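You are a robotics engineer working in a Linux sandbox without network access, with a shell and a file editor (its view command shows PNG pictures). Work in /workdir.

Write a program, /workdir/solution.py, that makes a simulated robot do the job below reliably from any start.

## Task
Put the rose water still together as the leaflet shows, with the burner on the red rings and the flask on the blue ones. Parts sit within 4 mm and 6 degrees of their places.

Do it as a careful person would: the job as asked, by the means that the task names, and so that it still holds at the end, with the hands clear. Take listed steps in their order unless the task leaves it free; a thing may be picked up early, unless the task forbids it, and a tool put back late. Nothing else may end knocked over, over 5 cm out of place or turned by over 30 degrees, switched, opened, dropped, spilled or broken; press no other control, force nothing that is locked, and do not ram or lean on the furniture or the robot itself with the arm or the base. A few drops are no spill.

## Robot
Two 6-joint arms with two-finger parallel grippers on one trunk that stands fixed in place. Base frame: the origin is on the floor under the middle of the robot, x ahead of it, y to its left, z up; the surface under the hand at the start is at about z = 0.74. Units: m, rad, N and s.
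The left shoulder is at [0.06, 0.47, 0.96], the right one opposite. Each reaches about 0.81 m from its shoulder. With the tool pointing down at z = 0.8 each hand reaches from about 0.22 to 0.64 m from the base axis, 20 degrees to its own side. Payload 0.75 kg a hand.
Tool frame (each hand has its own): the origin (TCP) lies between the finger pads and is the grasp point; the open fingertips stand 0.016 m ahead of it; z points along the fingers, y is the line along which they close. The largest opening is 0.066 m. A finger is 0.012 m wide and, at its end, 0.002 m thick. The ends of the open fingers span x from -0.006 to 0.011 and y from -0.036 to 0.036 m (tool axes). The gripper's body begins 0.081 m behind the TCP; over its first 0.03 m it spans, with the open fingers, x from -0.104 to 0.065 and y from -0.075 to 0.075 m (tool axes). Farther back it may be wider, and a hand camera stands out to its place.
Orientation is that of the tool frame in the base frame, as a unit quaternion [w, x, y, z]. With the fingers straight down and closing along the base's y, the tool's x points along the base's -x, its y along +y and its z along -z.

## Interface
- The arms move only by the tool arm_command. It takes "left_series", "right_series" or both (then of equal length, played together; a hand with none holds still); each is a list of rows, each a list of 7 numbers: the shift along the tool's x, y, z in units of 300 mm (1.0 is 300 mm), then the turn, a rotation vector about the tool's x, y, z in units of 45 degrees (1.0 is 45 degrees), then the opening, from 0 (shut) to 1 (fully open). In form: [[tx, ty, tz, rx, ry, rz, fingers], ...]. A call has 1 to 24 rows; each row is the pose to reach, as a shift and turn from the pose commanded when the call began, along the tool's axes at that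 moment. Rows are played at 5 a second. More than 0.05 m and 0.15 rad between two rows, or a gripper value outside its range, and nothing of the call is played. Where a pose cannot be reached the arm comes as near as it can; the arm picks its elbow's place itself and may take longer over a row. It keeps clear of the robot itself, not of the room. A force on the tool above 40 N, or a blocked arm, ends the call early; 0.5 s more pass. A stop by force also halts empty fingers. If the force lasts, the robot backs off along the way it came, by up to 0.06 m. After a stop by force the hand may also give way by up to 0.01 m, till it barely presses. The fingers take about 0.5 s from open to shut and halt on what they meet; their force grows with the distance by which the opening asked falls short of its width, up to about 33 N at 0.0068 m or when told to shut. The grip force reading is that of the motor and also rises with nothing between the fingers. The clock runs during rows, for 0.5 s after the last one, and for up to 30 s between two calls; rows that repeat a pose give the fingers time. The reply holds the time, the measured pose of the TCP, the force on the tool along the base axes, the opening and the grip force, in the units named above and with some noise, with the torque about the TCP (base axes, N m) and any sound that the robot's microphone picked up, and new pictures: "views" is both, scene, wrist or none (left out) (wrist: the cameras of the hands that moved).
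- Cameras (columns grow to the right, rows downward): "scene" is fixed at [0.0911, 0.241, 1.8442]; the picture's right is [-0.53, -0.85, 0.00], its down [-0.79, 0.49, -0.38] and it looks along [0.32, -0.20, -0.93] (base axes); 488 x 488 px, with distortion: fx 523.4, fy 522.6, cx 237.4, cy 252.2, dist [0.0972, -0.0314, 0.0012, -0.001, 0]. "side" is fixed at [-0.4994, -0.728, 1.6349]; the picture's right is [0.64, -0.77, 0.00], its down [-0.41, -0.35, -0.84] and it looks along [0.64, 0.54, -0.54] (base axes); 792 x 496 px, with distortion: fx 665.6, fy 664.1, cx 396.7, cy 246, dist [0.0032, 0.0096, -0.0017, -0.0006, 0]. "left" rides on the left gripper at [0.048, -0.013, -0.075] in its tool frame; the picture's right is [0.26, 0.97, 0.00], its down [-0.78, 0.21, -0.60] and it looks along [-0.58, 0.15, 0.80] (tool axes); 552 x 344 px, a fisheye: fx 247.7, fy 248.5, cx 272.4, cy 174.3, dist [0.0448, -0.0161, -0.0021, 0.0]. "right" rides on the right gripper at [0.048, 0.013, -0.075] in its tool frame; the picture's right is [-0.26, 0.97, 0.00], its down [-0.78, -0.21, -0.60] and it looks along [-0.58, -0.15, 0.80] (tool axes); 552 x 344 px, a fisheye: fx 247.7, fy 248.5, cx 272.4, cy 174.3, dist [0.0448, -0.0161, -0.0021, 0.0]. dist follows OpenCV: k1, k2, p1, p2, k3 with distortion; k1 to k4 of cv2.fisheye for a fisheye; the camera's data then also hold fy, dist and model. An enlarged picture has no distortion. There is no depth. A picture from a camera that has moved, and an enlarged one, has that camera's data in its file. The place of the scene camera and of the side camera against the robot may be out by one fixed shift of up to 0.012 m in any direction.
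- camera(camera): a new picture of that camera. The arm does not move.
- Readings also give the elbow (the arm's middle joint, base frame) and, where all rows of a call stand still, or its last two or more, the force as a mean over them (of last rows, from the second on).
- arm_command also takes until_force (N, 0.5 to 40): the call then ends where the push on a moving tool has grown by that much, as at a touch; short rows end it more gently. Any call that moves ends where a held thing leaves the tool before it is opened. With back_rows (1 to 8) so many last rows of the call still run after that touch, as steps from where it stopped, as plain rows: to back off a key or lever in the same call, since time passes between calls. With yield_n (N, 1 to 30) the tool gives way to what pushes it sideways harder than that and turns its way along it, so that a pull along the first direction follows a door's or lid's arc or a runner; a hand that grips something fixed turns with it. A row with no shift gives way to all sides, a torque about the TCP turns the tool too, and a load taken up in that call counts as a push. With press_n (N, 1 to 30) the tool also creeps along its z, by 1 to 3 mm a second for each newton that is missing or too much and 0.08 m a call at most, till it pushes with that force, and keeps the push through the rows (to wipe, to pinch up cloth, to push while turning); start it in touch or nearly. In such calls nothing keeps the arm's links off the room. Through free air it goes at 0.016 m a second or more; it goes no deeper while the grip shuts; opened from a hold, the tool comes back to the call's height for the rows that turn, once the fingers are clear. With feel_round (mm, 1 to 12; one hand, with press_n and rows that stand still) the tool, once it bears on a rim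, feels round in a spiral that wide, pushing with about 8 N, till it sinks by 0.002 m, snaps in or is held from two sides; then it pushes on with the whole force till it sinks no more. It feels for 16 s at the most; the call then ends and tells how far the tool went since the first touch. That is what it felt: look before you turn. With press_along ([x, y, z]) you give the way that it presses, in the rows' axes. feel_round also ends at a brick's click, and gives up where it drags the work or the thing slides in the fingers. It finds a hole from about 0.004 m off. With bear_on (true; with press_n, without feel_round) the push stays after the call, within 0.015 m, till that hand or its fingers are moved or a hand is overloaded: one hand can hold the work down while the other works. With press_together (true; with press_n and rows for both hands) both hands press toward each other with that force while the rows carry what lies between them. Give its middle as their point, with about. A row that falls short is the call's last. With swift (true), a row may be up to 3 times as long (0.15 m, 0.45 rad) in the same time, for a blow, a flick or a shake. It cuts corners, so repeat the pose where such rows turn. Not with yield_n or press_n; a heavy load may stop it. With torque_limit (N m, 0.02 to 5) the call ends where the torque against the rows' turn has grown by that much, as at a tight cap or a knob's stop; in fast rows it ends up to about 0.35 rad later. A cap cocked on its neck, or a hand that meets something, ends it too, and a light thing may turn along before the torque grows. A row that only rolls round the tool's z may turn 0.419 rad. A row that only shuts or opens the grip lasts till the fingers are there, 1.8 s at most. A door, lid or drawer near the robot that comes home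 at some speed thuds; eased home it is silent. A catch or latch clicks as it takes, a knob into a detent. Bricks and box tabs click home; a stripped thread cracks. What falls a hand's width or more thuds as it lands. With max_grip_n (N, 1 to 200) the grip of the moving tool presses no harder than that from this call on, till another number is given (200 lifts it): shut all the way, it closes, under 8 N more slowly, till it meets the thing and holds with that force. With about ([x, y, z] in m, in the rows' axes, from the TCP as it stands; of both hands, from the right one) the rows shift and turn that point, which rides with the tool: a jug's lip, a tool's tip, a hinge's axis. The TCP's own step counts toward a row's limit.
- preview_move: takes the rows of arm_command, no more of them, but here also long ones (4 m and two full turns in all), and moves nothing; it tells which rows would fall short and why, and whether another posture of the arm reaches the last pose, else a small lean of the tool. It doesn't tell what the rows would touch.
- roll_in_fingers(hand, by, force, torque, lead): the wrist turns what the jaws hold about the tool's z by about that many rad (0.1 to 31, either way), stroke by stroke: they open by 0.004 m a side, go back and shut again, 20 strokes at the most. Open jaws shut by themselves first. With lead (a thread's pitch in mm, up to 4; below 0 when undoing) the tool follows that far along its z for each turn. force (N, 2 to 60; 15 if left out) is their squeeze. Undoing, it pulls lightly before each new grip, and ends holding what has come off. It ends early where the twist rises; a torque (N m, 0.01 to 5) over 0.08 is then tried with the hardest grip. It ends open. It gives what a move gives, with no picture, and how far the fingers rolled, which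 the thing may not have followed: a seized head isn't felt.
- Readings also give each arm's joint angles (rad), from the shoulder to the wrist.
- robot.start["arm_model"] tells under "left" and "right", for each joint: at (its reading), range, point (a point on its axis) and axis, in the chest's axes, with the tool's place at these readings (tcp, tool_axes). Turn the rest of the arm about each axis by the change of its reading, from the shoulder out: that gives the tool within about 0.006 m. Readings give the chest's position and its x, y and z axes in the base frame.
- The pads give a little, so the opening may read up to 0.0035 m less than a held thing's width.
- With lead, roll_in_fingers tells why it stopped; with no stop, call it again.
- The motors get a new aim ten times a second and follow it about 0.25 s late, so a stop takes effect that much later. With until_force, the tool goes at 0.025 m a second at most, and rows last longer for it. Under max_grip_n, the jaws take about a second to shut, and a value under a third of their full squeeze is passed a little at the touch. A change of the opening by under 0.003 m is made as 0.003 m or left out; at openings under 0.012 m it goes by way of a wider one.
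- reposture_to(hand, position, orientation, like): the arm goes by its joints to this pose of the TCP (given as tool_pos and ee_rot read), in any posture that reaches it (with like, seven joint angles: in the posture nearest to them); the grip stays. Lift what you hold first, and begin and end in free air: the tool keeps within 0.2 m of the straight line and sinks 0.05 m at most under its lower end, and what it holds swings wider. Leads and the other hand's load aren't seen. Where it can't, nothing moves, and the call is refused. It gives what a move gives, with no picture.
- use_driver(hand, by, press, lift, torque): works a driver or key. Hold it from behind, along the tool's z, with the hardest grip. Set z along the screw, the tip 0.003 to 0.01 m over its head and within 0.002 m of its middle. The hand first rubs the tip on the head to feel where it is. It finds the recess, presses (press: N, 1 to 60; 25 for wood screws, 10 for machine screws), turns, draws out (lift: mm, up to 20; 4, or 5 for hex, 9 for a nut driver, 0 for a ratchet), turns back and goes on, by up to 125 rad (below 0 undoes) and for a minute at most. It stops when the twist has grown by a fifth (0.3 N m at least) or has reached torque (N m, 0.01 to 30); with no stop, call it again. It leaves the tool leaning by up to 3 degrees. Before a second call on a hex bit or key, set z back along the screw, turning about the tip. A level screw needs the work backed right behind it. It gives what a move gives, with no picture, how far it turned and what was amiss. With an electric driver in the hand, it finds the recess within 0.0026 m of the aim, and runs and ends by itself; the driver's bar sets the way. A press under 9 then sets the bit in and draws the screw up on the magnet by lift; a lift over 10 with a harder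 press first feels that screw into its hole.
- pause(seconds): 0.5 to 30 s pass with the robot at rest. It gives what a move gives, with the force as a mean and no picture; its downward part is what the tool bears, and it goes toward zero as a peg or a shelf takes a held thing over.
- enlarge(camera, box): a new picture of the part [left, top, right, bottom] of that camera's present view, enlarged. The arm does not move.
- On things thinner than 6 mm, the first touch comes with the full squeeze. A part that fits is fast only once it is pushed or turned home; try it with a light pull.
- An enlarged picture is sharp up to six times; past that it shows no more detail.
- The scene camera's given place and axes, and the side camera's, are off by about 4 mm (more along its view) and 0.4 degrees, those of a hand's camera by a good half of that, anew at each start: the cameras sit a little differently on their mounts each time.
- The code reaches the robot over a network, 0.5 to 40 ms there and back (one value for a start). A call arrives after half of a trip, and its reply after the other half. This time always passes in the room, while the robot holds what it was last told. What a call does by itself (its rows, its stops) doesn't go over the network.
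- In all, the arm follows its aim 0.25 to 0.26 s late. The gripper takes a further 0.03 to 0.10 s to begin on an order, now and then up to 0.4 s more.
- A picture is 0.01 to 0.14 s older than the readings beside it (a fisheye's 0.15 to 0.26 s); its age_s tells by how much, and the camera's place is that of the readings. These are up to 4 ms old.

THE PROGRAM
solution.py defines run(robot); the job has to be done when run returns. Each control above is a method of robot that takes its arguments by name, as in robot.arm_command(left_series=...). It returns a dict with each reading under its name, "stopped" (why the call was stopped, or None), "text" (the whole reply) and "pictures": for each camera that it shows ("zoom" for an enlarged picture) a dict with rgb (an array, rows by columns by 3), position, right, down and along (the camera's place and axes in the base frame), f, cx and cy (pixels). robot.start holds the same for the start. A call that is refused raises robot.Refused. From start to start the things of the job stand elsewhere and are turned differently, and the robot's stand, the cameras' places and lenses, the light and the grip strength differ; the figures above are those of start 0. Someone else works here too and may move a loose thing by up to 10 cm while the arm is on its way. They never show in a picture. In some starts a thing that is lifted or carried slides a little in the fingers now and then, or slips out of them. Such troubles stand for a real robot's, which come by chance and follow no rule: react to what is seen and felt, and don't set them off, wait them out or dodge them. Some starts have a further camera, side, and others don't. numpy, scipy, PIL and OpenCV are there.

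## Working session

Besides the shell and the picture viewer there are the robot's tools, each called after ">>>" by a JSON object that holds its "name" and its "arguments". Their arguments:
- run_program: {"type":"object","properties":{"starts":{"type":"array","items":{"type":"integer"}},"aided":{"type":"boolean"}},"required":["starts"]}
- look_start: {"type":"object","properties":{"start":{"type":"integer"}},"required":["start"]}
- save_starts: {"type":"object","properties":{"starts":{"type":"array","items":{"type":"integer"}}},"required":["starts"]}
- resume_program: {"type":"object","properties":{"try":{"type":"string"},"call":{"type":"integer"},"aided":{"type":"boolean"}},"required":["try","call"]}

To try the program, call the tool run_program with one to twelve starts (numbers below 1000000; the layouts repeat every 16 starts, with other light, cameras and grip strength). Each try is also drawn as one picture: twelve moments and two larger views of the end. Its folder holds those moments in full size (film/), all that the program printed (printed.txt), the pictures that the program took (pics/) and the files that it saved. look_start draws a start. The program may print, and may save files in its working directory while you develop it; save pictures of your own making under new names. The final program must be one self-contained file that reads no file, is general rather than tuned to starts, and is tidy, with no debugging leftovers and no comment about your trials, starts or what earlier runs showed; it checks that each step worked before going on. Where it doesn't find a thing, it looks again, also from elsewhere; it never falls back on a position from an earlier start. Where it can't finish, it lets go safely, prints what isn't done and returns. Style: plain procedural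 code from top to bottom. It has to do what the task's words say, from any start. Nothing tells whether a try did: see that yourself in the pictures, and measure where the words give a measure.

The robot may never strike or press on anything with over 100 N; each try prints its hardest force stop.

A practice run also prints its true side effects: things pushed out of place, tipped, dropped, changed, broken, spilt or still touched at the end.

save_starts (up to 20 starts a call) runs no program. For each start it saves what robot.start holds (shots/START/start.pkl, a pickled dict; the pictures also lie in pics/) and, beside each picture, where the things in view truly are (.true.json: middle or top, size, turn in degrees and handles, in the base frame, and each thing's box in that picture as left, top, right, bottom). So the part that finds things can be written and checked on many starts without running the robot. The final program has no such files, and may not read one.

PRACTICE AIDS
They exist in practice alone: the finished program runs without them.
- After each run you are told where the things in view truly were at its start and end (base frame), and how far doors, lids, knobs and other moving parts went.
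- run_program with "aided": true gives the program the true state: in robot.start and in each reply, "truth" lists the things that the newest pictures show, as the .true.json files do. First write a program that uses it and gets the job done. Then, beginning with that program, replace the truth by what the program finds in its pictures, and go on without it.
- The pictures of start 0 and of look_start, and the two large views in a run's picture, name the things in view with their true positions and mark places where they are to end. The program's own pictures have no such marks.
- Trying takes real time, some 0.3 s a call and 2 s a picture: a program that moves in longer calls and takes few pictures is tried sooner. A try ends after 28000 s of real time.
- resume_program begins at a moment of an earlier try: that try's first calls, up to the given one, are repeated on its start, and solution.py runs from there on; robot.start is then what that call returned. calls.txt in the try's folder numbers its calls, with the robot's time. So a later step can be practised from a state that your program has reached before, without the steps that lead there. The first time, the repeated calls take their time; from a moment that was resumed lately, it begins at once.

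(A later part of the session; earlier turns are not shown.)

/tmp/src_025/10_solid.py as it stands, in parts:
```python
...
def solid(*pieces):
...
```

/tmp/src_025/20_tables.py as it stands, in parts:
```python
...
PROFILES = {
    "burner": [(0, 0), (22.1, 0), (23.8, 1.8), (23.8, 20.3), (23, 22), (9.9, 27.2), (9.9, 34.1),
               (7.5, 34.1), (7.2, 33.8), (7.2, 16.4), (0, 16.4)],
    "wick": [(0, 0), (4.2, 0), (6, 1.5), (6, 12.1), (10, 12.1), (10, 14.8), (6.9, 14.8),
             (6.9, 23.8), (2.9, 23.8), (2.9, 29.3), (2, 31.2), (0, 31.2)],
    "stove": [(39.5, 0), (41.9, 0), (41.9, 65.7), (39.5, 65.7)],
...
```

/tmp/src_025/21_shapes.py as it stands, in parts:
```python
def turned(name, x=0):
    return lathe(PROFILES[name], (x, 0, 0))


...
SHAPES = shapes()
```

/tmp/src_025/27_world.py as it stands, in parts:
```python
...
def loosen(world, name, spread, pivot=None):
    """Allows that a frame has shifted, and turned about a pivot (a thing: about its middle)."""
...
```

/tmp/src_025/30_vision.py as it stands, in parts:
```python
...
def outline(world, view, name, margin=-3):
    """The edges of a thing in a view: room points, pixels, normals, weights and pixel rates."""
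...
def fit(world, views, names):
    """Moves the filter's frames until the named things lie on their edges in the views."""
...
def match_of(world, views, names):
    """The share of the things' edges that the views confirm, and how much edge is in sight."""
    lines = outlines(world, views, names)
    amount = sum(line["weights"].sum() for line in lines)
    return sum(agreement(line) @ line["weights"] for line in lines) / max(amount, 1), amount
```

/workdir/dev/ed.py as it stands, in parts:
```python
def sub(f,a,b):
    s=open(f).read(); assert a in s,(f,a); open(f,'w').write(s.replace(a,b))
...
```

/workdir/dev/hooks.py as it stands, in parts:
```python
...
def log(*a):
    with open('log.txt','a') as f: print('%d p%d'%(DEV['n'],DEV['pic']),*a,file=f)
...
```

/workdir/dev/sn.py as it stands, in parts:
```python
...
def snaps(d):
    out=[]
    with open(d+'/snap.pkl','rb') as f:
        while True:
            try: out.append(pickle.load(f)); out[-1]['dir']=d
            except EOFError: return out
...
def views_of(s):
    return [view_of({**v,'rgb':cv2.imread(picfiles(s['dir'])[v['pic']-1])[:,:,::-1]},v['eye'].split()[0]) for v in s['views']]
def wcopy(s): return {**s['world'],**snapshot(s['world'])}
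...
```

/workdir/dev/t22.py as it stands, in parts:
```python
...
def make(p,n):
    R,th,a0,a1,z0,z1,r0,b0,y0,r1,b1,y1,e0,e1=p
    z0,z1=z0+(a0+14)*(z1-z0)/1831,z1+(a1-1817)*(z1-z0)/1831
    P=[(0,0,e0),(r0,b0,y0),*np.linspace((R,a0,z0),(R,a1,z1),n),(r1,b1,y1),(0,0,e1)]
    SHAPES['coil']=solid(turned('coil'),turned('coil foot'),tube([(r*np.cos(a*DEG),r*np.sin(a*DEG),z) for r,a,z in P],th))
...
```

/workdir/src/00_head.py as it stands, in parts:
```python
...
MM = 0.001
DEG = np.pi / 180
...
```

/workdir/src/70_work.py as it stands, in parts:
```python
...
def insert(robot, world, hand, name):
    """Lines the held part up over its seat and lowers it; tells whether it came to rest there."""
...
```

```bash
cd /workdir && cat src/20_tables.py src/21_shapes.py; python dev/sn.py 2 800 26:13:343,349
```

```text
# ---------------------------------------------------------------- shapes (millimetres)

PROFILES = {
    "burner": [(0, 0), (22.1, 0), (23.8, 1.8), (23.8, 20.3), (23, 22), (9.9, 27.2), (9.9, 34.1),
               (7.5, 34.1), (7.2, 33.8), (7.2, 16.4), (0, 16.4)],
    "wick": [(0, 0), (4.2, 0), (6, 1.5), (6, 12.1), (10, 12.1), (10, 14.8), (6.9, 14.8),
             (6.9, 23.8), (2.9, 23.8), (2.9, 29.3), (2, 31.2), (0, 31.2)],
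    "stove": [(39.5, 0), (41.9, 0), (41.9, 65.7), (39.5, 65.7)],
    "boiler": [(0, 0), (33.6, 0), (37.2, 2.4), (37.2, 7.2), (43.7, 7.2), (49.5, 18.9),
               (50.2, 24.3), (46.4, 35.3), (42.1, 39.9), (27.9, 48.1), (27.9, 64.3), (26.6, 64.3),
               (25.7, 61.7), (25.7, 45.7), (44.6, 24.5), (33.7, 3.3), (0, 3.3)],
    "column": [(21.5, 0), (23.7, 0), (23.7, 9), (27.8, 9), (27.8, 52.9), (26.6, 52.9),
               (25.5, 50.4), (25.5, 11.7), (21.5, 11.7)],
    "basket": [(0, 0), (24.2, 0), (24.2, 28.1), (23.4, 28.1), (23.4, 22.2), (2.9, 22.2), (2.9, 43),
               (6.3, 43), (6.3, 52.4), (6, 53.5), (0, 53.5)],
    "dome": [(0, 0), (23.7, 0), (23.7, 8.7), (27.8, 8.7), (29.7, 16.7), (27.8, 25), (26.2, 27.9),
             (8.4, 43.9), (8.4, 57.8), (6.5, 57.8), (4.4, 54.2), (4.4, 42.2), (0, 42.2)],
    "flask": [(0, 0), (17.6, 0), (19.7, 1.3), (19.7, 30.8), (8.8, 39.3), (8.8, 50.2), (7.1, 50.2),
              (6.2, 49.1), (6.2, 35.2), (0, 35.2)],
    "funnel": [(3.3, 0), (4.8, 0), (4.8, 12.2), (9.2, 12.2), (9.2, 14.3), (19, 26), (19, 33.9),
               (17.7, 33.9), (17.7, 26.6), (3.3, 13.1)],
    "tripod foot": [(37.5, 0), (43, 0), (43, 4.8), (37.5, 4.8)],
    "tripod": [(31, 82.3), (43, 82.3), (43, 89.9), (33, 89.9), (31, 88.1)],
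    "bucket": [(4.7, 0), (27.9, 0), (27.9, 6.6), (36.8, 6.6), (36.8, 67), (37.7, 69.8),
               (37.7, 70.1), (35.2, 70.1), (35.2, 7.7), (7.4, 7.7), (4.7, 5.7)],
    "coil foot": [(0, 0), (2.3, 0), (3.7, 1.3), (3.7, 16.3), (12.5, 16.3), (12.5, 20.6),
                  (0, 20.6)],
    "coil": [(0, 79.7), (3.8, 79.7), (8, 83.1), (8, 102.2), (7.5, 102.2), (4.7, 98.9), (4.7, 86.9),
             (0, 86.9)],
    "thermometer": [(0, 0), (1.1, 0), (2.4, 1.7), (2.4, 16.4), (14.7, 16.4), (14.7, 27.9),
                    (0, 27.9)],
    "pipe": [(0, 36.9), (4.4, 36.9), (4.4, 46.2), (7.3, 46.2), (7.3, 49.7), (6.7, 49.7),
             (6.7, 85.9), (4.5, 85.9), (2.9, 82.2), (2.9, 68.7), (0, 68.7)],
    "pipe foot": [(0, 0), (4.2, 0), (4.2, 8.7), (7.3, 8.7), (7.3, 12.3), (0, 12.3)],
    "red inner": [(25.7, 16), (27.7, 16), (27.7, 21), (25.7, 21)],
    "red outer": [(42.9, 16), (46.7, 16), (46.7, 21), (42.9, 21)],
    "blue inner": [(21.8, 16), (23.9, 16), (23.9, 20.6), (21.8, 20.6)],
    "blue outer": [(44.9, 16), (47.3, 16), (47.3, 21.3), (44.9, 21.3)],
}
# The coil's tube: (radius, angle in degrees, height) of its corners.
WINDING = [(0, 0, 23), (16, -28, 23.8), *np.linspace((27.9, 0, 26.3), (27.9, 1800, 71.2), 101),
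           (16, 28, 74.3), (0, 0, 78.8)]
# The pipe's bent tube: (x, z) of its corners.
NECK = [(-67.2, 56.5), (-21.5, 76), (54, 57), (63.7, 48.6), (67.1, 38.6), (67.1, 12)]
# Where the red and the blue rings lie along the base.
RED, BLUE = -67, 67
# The boards' wooden sockets: x, y, bore, radius, height.
SOCKETS = {
    "boiler board": [(15.4, -112.4, 6.4, 10.9, 23.6)],
    "cooler board": [(-26.4, -101.3, 6.7, 10.5, 25), (57, -101.7, 2.9, 8.9, 25.5),
                     (9.7, -6.3, 4.7, 13, 28.7), (-110.6, 111.3, 5.6, 8.8, 63.5),
                     (22.8, 111, 4.9, 8.8, 25.6)],
}
# A finger's blade, as slices (z, least x, most x, inner y, outer y) in the tool's axes.
BLADE = [(16, -1.9, 8.3, 0.1, 0.2), (-30, -17.2, 17.2, 3.8, 21.2)]


def turned(name, x=0):
    return lathe(PROFILES[name], (x, 0, 0))


def rounded(piece):
    """A block that takes up room but has no sharp edges to look for."""
    return {**piece, "creases": [rows * (np.arange(14) != 12) for rows in piece["creases"]]}


def finger(side):
    def part(slices):
        return block([(x, side * y, z) for z, low, high, *ys in slices
                      for x in (low, high) for y in ys], 2)
    blade = part(BLADE)
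    blade["creases"] = [rows[rows[:, 2] > -24 * MM] for rows in blade["creases"]]
    return solid(blade, rounded(part([BLADE[1], (-80, -39, 24, 8, 30)])),
                 rounded(part([(-42, 0, 24, 6, 27), (-50, 0, 28, 7, 28), (-80, 0, 28, 8, 30)])))


def shapes():
    out = {name: solid(turned(name)) for name in (
        "burner", "wick", "stove", "boiler", "column", "basket", "dome", "flask", "funnel",
        "bucket", "thermometer")}
    legs = about(2, np.array([90, 210, 330]) * DEG)[:, :2, 0] * 40.1
    out["tripod"] = solid(turned("tripod"), turned("tripod foot"),
                          *[tube([(x, y, 4), (x, y, 84)], 2.4) for x, y in legs])
    winding = [(r * np.cos(a * DEG), r * np.sin(a * DEG), z) for r, a, z in WINDING]
    out["coil"] = solid(turned("coil"), turned("coil foot"), tube(winding, 3.15))
    out["pipe"] = solid(turned("pipe", RED), turned("pipe foot", BLUE),
                        tube([(x, 0, z) for x, z in NECK], 4.8))
    out["base"] = solid(rounded(box((-131, 126), (-62, 62), (0, 16))),
                        turned("red inner", RED), turned("red outer", RED),
                        turned("blue inner", BLUE), turned("blue outer", BLUE))
    for name, sockets in SOCKETS.items():
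        out[name] = solid(rounded(box((-140, 140), (-150, 150), (0, 9.5))),
                          box((-138, 138), (-148, 148), (8, 10)),
                          *[lathe([(bore, 10), (r, 10), (r, top), (bore, top)], (x, y, 0))
                            for x, y, bore, r, top in sockets])
    sheet = [(x, y + back, z) for x in (-210, 210) for y, z in ((-96, 0), (42, 263)) for back in (0, 2)]
    out["leaflet"] = solid(block(sheet), rounded(block(
        [(x, y, z) for x in (-205, 205) for y, z in ((-90, 0), (96, 0), (44, 250))])))
    for hand in HANDS:
        out[hand] = solid(box((-38, 28), (-75, 75), (-105, -80)), box((-35, 35), (-40, 40), (-235, -105)),
                          box((-117, -38), (-24, 24), (-140, -92)))
        out[f"{hand} link 1"] = solid(box((-30, 85), (-45, 45), (0, 330)))
        out[f"{hand} link 2"] = solid(box((-28, 28), (-42, 42), (0, 320)))
        out.update({f"{hand} finger {side}": finger(side) for side in (-1, 1)})
    return out


SHAPES = shapes()
```

View /workdir/v/a.png

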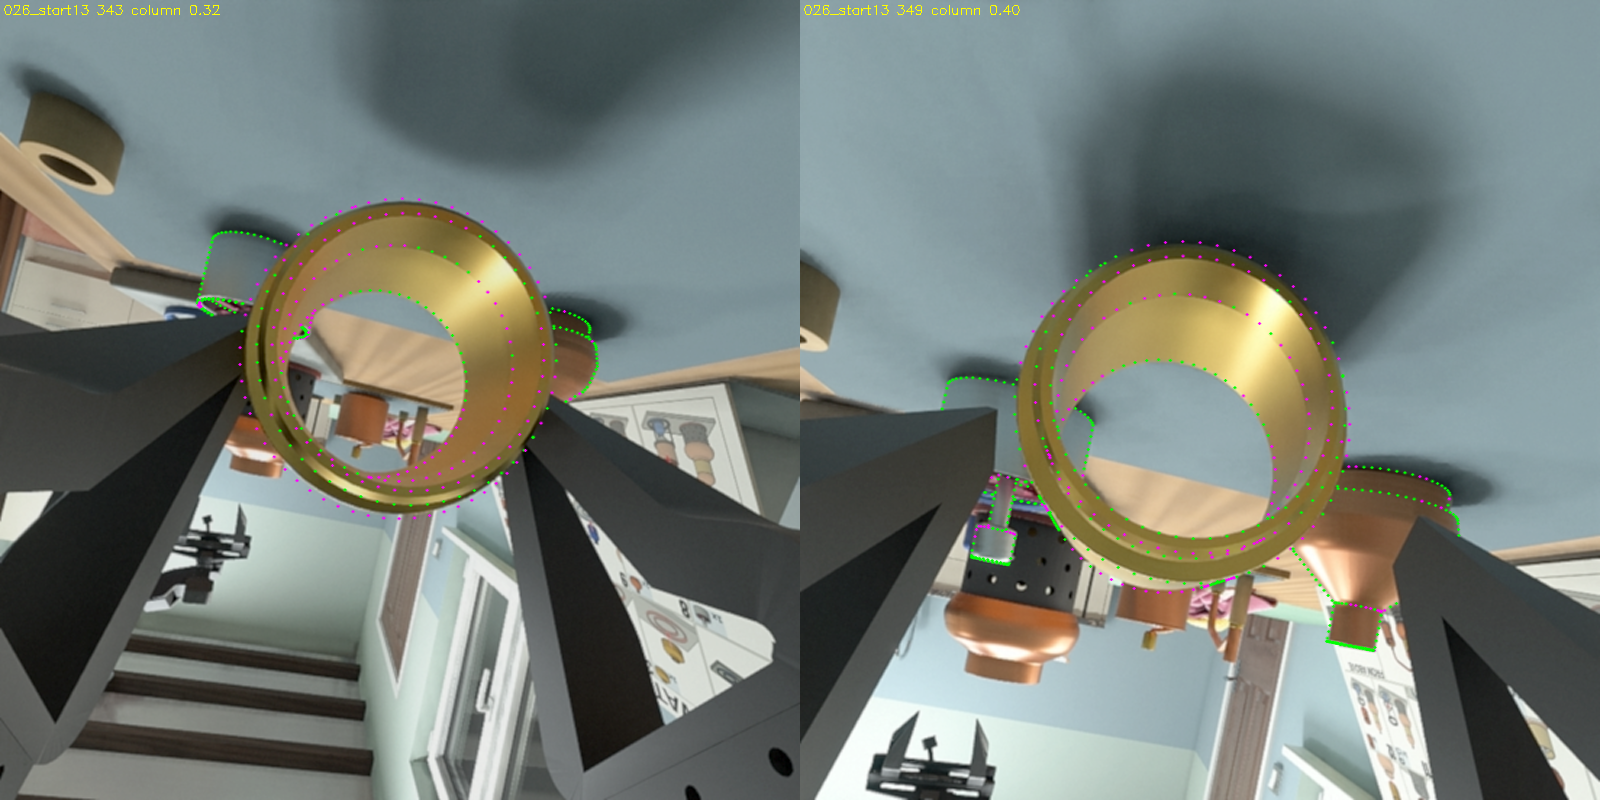

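```bash
cd /workdir && cat > dev/t38.py <<'EOF'
import re,glob,collections,numpy as np
D=collections.defaultdict(list)
for f in sorted(glob.glob('runs/02[2-9]_start*/log.txt')):
    for l in open(f):
        m=re.match(r'(\d+) p\d+\s+(see|NOTSEEN) (\w+) ([lr])([\d.]+)/(\d+).* tilt (\d+)/(\d+)',l)
        if m and m[2]=='see':
            t=int(m[8]); D[m[3],0 if t<35 else 90 if t<140 else 180].append((float(m[5]),f[5:-8]+':'+m[1]))
for k in sorted(D):
    v=sorted(D[k]); print(k,len(v),'med %.2f'%v[len(v)//2][0],v[:3])
EOF
python dev/t38.py; cat > dev/t39.py <<'EOF'
from sn import *
from scipy.optimize import minimize
np.set_printoptions(precision=2,suppress=True,linewidth=200)
S=snaps('runs/026_start13')
C=[[s for s in S if s['kind']=='confirm' and s['n']<=n][-1] for n in (326,331,336,343,349,379,381,386)]
V=[views_of(s) for s in C]
def score(p):
    b,h,ro,ch,hs=p
    PROFILES['column']=[(b,0),(ro-ch,0)]+[(ro,ch)]*(ch>0)+[(ro,hs),(27.8,hs),(27.8,52.9),(26.6,52.9),(25.5,50.4),(25.5,h),(b,h)]
    SHAPES['column']=solid(turned('column'))
    o=[]
    for s,v in zip(C,V):
        w=wcopy(s); loosen(w,'column',(2*MM,3*DEG)); fit(w,v,['column']); o.append(match_of(w,v,['column'])[0])
    return np.array(o)
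for p in [(21.5,11.7,23.7,0,9),(22,11.7,23.7,0,9),(22.4,11.7,23.7,0,9),(22.8,11.7,23.7,0,9),(22.2,12,24.2,0,9),(22.2,12,24.6,0,9),(22.2,12,24.2,1.2,9),(22.2,11,24.2,0,9)]:
    o=score(p); print(p,o,'%.3f'%o.mean())
EOF
python dev/t39.py
```

```text
('base', 0) 159 med 0.61 [(0.45, '023_start10:85'), (0.53, '023_start3:84'), (0.54, '023_start10:194')]
('basket', 0) 200 med 0.63 [(0.44, '023_start10:294'), (0.46, '023_start10:299'), (0.49, '025_start10:291')]
('basket', 90) 7 med 0.58 [(0.51, '026_start4:343'), (0.54, '026_start4:349'), (0.55, '026_start2:260')]
('boiler', 0) 238 med 0.67 [(0.51, '022_start15:193'), (0.54, '023_start10:216'), (0.54, '023_start3:170')]
('boiler', 90) 3 med 0.73 [(0.71, '026_start11:199'), (0.73, '026_start11:194'), (0.74, '026_start11:192')]
('bucket', 0) 269 med 0.74 [(0.55, '026_start15:504'), (0.58, '025_start6:354'), (0.59, '022_start15:383')]
('burner', 0) 252 med 0.71 [(0.44, '023_start1:50'), (0.46, '022_start11:36'), (0.49, '023_start1:36')]
('coil', 0) 193 med 0.59 [(0.43, '023_start13:571'), (0.43, '025_start6:408'), (0.44, '023_start3:493')]
('coil', 90) 56 med 0.67 [(0.43, '023_start5:373'), (0.49, '026_start5:490'), (0.5, '023_start2:402')]
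('column', 0) 258 med 0.70 [(0.48, '026_start4:291'), (0.5, '026_start13:395'), (0.52, '026_start13:390')]
('column', 90) 6 med 0.67 [(0.58, '026_start5:269'), (0.6, '026_start5:260'), (0.65, '026_start5:262')]
('column', 180) 4 med 0.58 [(0.46, '026_start13:339'), (0.57, '026_start13:329'), (0.58, '026_start13:331')]
('dome', 0) 227 med 0.80 [(0.64, '025_start0:300'), (0.64, '026_start6:343'), (0.65, '022_start11:218')]
('dome', 90) 3 med 0.65 [(0.64, '026_start6:332'), (0.65, '026_start6:334'), (0.73, '026_start6:339')]
('flask', 0) 211 med 0.64 [(0.47, '023_start2:281'), (0.48, '022_start8:255'), (0.48, '023_start10:346')]
('flask', 90) 42 med 0.68 [(0.42, '023_start3:298'), (0.44, '023_start4:301'), (0.53, '026_start4:466')]
('funnel', 0) 223 med 0.76 [(0.56, '023_start10:415'), (0.57, '023_start4:341'), (0.58, '023_start10:410')]
('funnel', 90) 6 med 0.70 [(0.64, '026_start15:440'), (0.68, '026_start4:492'), (0.7, '026_start15:435')]
('pipe', 0) 253 med 0.80 [(0.62, '025_start10:549'), (0.63, '022_start6:421'), (0.63, '025_start10:537')]
('pipe', 90) 21 med 0.65 [(0.61, '026_start8:645'), (0.62, '026_start2:679'), (0.62, '026_start2:734')]
('stove', 0) 246 med 0.71 [(0.45, '026_start4:199'), (0.52, '022_start6:106'), (0.53, '025_start14:140')]
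('thermometer', 0) 171 med 0.77 [(0.6, '022_start15:494'), (0.61, '023_start13:676'), (0.62, '025_start10:592')]
('thermometer', 90) 7 med 0.72 [(0.43, '026_start4:489'), (0.45, '026_start4:692'), (0.56, '026_start4:694')]
('thermometer', 180) 8 med 0.68 [(0.57, '026_start1:628'), (0.58, '026_start1:633'), (0.63, '026_start1:624')]
('tripod', 0) 232 med 0.83 [(0.56, '025_start12:359'), (0.62, '025_start0:408'), (0.63, '022_start15:366')]
('tripod', 90) 3 med 0.83 [(0.79, '026_start1:409'), (0.83, '026_start1:402'), (0.83, '026_start1:404')]
('wick', 0) 204 med 0.72 [(0.51, '023_start2:68'), (0.57, '023_start4:100'), (0.58, '022_start11:67')]
('wick', 90) 13 med 0.72 [(0.67, '026_start5:103'), (0.68, '023_start5:61'), (0.71, '023_start5:56')]
(21.5, 11.7, 23.7, 0, 9) [0.63 0.56 0.43 0.28 0.4  0.79 0.66 0.74] 0.561
(22, 11.7, 23.7, 0, 9) [0.64 0.59 0.26 0.36 0.66 0.79 0.66 0.74] 0.586
(22.4, 11.7, 23.7, 0, 9) [0.48 0.39 0.26 0.33 0.51 0.79 0.66 0.74] 0.519
(22.8, 11.7, 23.7, 0, 9) [0.49 0.37 0.31 0.33 0.52 0.79 0.66 0.74] 0.526
(22.2, 12, 24.2, 0, 9) [0.58 0.45 0.29 0.3  0.55 0.73 0.6  0.71] 0.526
(22.2, 12, 24.6, 0, 9) [0.57 0.48 0.53 0.51 0.64 0.71 0.54 0.69] 0.582
(22.2, 12, 24.2, 1.2, 9) [0.48 0.31 0.26 0.29 0.42 0.82 0.77 0.72] 0.509
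(22.2, 11, 24.2, 0, 9) [0.52 0.41 0.28 0.29 0.4  0.73 0.6  0.71] 0.494
```

```bash
cd /workdir && cat > dev/t40.py <<'EOF'
from sn import *
S=snaps('runs/026_start13')
ims=[]
for n in (343,379,381):
    s=[s for s in S if s['kind']=='confirm' and s['n']<=n][-1]; v=views_of(s)[0]; w=wcopy(s)
    px=outline(w,v,'column')['pixels']; lo=np.int32(px.min(0)-15).clip(0); d=int(np.ptp(px,axis=0).max()+30)
    ims.append(cv2.resize(np.ascontiguousarray(v['rgb'][lo[1]:lo[1]+d,lo[0]:lo[0]+d,::-1]),(640,640),interpolation=cv2.INTER_CUBIC))
cv2.imwrite('v/a.png',np.hstack(ims))
EOF
python dev/t40.py; cat src/10_solid.py | sed -n 1,60p
```

```text
# ---------------------------------------------------------------- solids and their edges
# A cone row is: foot (3), axis (3), length, foot radius, head radius, faces outward.
# A crease row is: point (3), tangent (3), the normals of its two faces (6), length, convex.

def lathe(profile, at=(0, 0, 0)):
    """A solid of revolution; the profile (radius, height) runs out, up, in and down."""
    points, at = np.array(profile, float) * MM, np.array(at) * MM
    steps = np.roll(points, -1, axis=0) - points
    normals = unit(np.c_[steps[:, 1], -steps[:, 0]])
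    cones, creases = [], []
    for i, ((r, z), (dr, dz)) in enumerate(zip(points, steps)):
        if r > 0 or dr > 0:
            axis = UP if dz >= 0 else -UP
            cones.append([*(at + z * UP), *axis, max(abs(dz), 1e-5), r, r + dr, dz > 1e-4])
        if r > 0:
            count = int(16 + 1700 * r)
            angles = (np.arange(count) + 0.37 * i) * 2 * np.pi / count
            out = np.c_[np.cos(angles), np.sin(angles), np.zeros(count)]
            faces = [out * n[0] + UP * n[1] for n in (normals[i - 1], normals[i])]
            facts = [2 * np.pi * r / count, normals[i - 1] @ steps[i] < 0]
            creases.append(np.hstack([at + r * out + z * UP, np.cross(UP, out), *faces,
                                      np.tile(facts, (count, 1))]))
    return {"cones": cones, "creases": creases, "lathes": [(at, points)]}


def tube(path, radius):
    path, r = np.array(path, float) * MM, radius * MM
    cones = [[*a, *unit(b - a), norm(b - a), r, r, 1] for a, b in zip(path, path[1:])]
    return {"cones": cones, "rods": cones}


def block(corners, spacing=8):
    """The convex hull of some corners."""
    hull = ConvexHull(np.array(corners, float) * MM)
    creases = []
    for i, neighbours in enumerate(hull.neighbors):
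        for k, j in enumerate(neighbours):
            first, second = hull.equations[[i, j], :3]
            if j > i and first @ second < 0.999:
                a, b = hull.points[np.delete(hull.simplices[i], k)]
                count = int(norm(b - a) / (spacing * MM)) + 1
                along = (np.arange(count)[:, None] + 0.5) / count
                facts = np.r_[unit(b - a), first, second, norm(b - a) / count, 1]
                creases.append(np.hstack([a + along * (b - a), np.tile(facts, (count, 1))]))
    return {"creases": creases, "blocks": [np.unique(hull.equations.round(7), axis=0)]}


def box(xs, ys, zs):
    return block([(x, y, z) for x in xs for y in ys for z in zs])


def solid(*pieces):
    out = {key: [item for piece in pieces for item in piece.get(key, [])]
           for key in ("cones", "rods", "creases", "lathes", "blocks")}
    out["cones"], out["rods"] = (np.reshape(out[key], (-1, 10)) for key in ("cones", "rods"))
    out["creases"] = np.vstack(out["creases"] + [np.zeros((0, 14))])
    points = [out["creases"][:, :3]]
    for cone in out["cones"][out["cones"][:, 9] > 0]:
        angles = np.linspace(0, 2 * np.pi, int(6 + 700 * cone[7]), endpoint=False)
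        ring = about(2, angles)[:, :, 0] @ swing(UP, cone[3:6]).T
```

View /workdir/v/a.png

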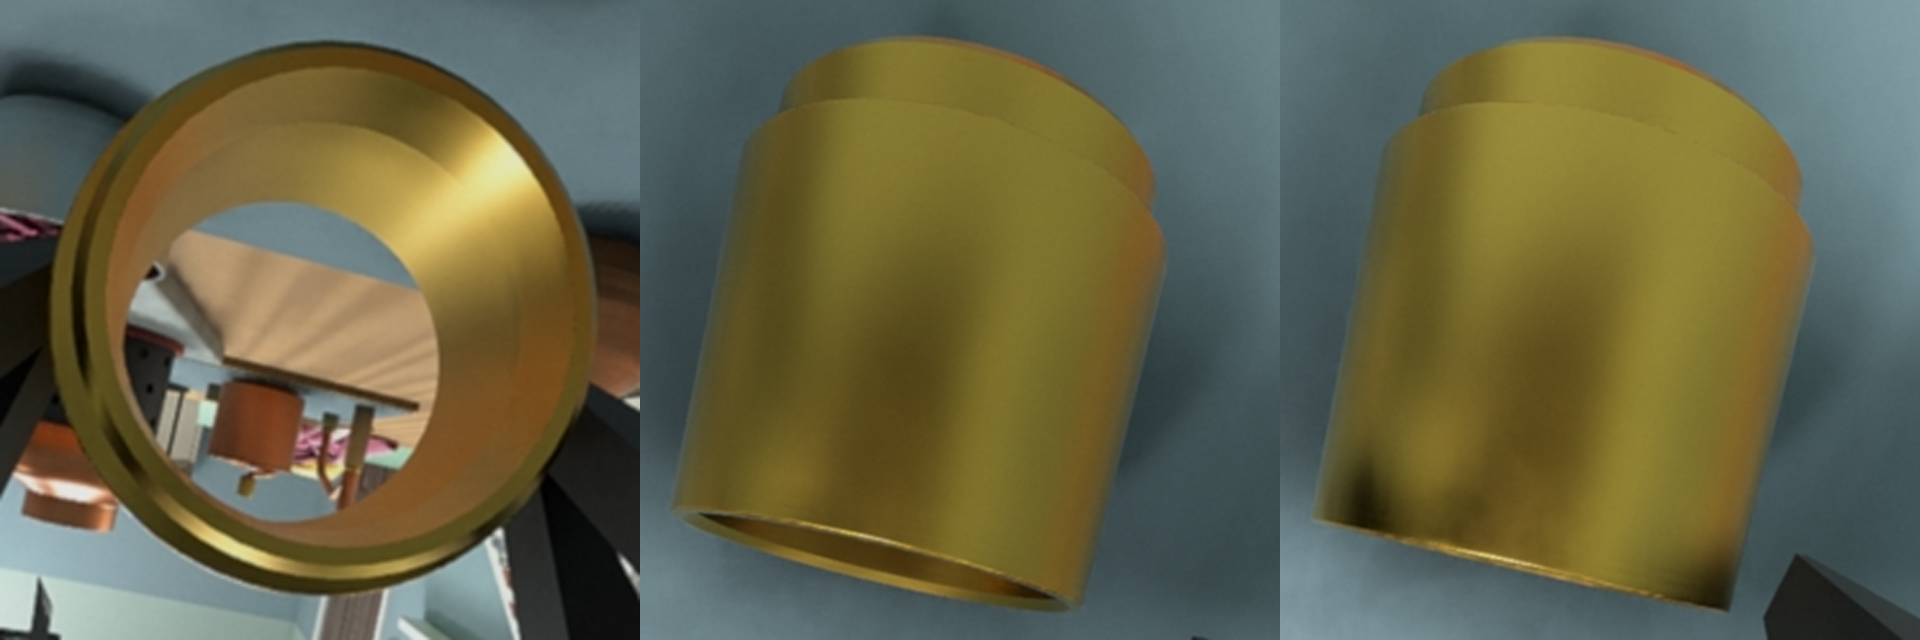

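```bash
cd /workdir && cat > dev/t39.py <<'EOF'
from sn import *
np.set_printoptions(precision=2,suppress=True,linewidth=200)
name=sys.argv[1]
def get(st,ns):
    S=snaps('runs/026_start%d'%st); return [[s for s in S if s['kind']=='confirm' and s['n']<=n and s['name']==name][-1] for n in ns]
if name=='column':
    C=get(13,(326,331,336,343,349,379,381,386,390,395))+get(5,(260,262,269))
    p=np.array([21.6,11.7,24.4,23,1.5,9]); make=lambda b,h,ro,rc,zc,hs:[(b,0),(rc,0),(ro,zc),(ro,hs),(27.8,hs),(27.8,52.9),(26.6,52.9),(25.5,50.4),(25.5,h),(b,h)]
else:
    C=get(6,(332,334,339,343))
    for st in (1,2,4): C+=[s for s in snaps('runs/026_start%d'%st) if s['kind']=='confirm' and s['name']=='dome'][:4:3]
    p=np.array([24.4,23,1.5,8.7]); make=lambda ro,rc,zc,hs:[(0,0),(rc,0),(ro,zc),(ro,hs),(27.8,hs)]+P0[4:]
P0=PROFILES[name]
V=[views_of(s) for s in C]
def score(prof):
    PROFILES[name]=prof; SHAPES[name]=solid(turned(name)); o=[]
    for s,v in zip(C,V):
        w=wcopy(s); loosen(w,name,(3*MM,4*DEG)); fit(w,v,[name]); o.append(match_of(w,v,[name])[0])
    return np.array(o)
print('old',score(P0)); best=score(make(*p)); print(p,best)
for step in (.4,.2):
    for i in range(len(p)):
        for sg in (1,-1):
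            while True:
                q=p.copy(); q[i]+=sg*step; o=score(make(*q))
                if o.mean()<=best.mean()+.001: break
                p,best=q,o
    print(p,best,best.mean())
EOF
python dev/t39.py column > /tmp/a.txt & python dev/t39.py dome > /tmp/b.txt; wait; cat /tmp/a.txt /tmp/b.txt; python dev/sn.py 4 400 26:6:332,339 26:4:489,692,343,199 26:11:192 26:5:490
```

```text
old [0.62 0.56 0.43 0.28 0.4  0.79 0.66 0.73 0.54 0.58 0.6  0.66 0.62]
[21.6 11.7 24.4 23.   1.5  9. ] [0.64 0.53 0.35 0.39 0.38 0.82 0.77 0.75 0.55 0.57 0.77 0.74 0.5 ]
[21.2 12.1 24.4 23.   1.5  9.4] [0.66 0.64 0.51 0.47 0.61 0.8  0.75 0.79 0.62 0.62 0.84 0.77 0.74] 0.6781607683236557
[21.4 12.3 24.4 23.   1.5  9.4] [0.7  0.62 0.52 0.56 0.62 0.8  0.75 0.79 0.62 0.62 0.84 0.77 0.74] 0.6882950437595726
old [0.52 0.61 0.71 0.71 0.86 0.82 0.77 0.7  0.83 0.83]
[24.4 23.   1.5  8.7] [0.55 0.66 0.69 0.77 0.84 0.83 0.76 0.72 0.83 0.83]
[24.4 23.4  1.5  9.1] [0.78 0.69 0.78 0.74 0.84 0.83 0.71 0.7  0.82 0.81] 0.7693103427843815
[24.4 23.   1.5  9.1] [0.77 0.72 0.78 0.75 0.84 0.83 0.71 0.7  0.82 0.81] 0.7728938272778919
```

View /workdir/v/a.png

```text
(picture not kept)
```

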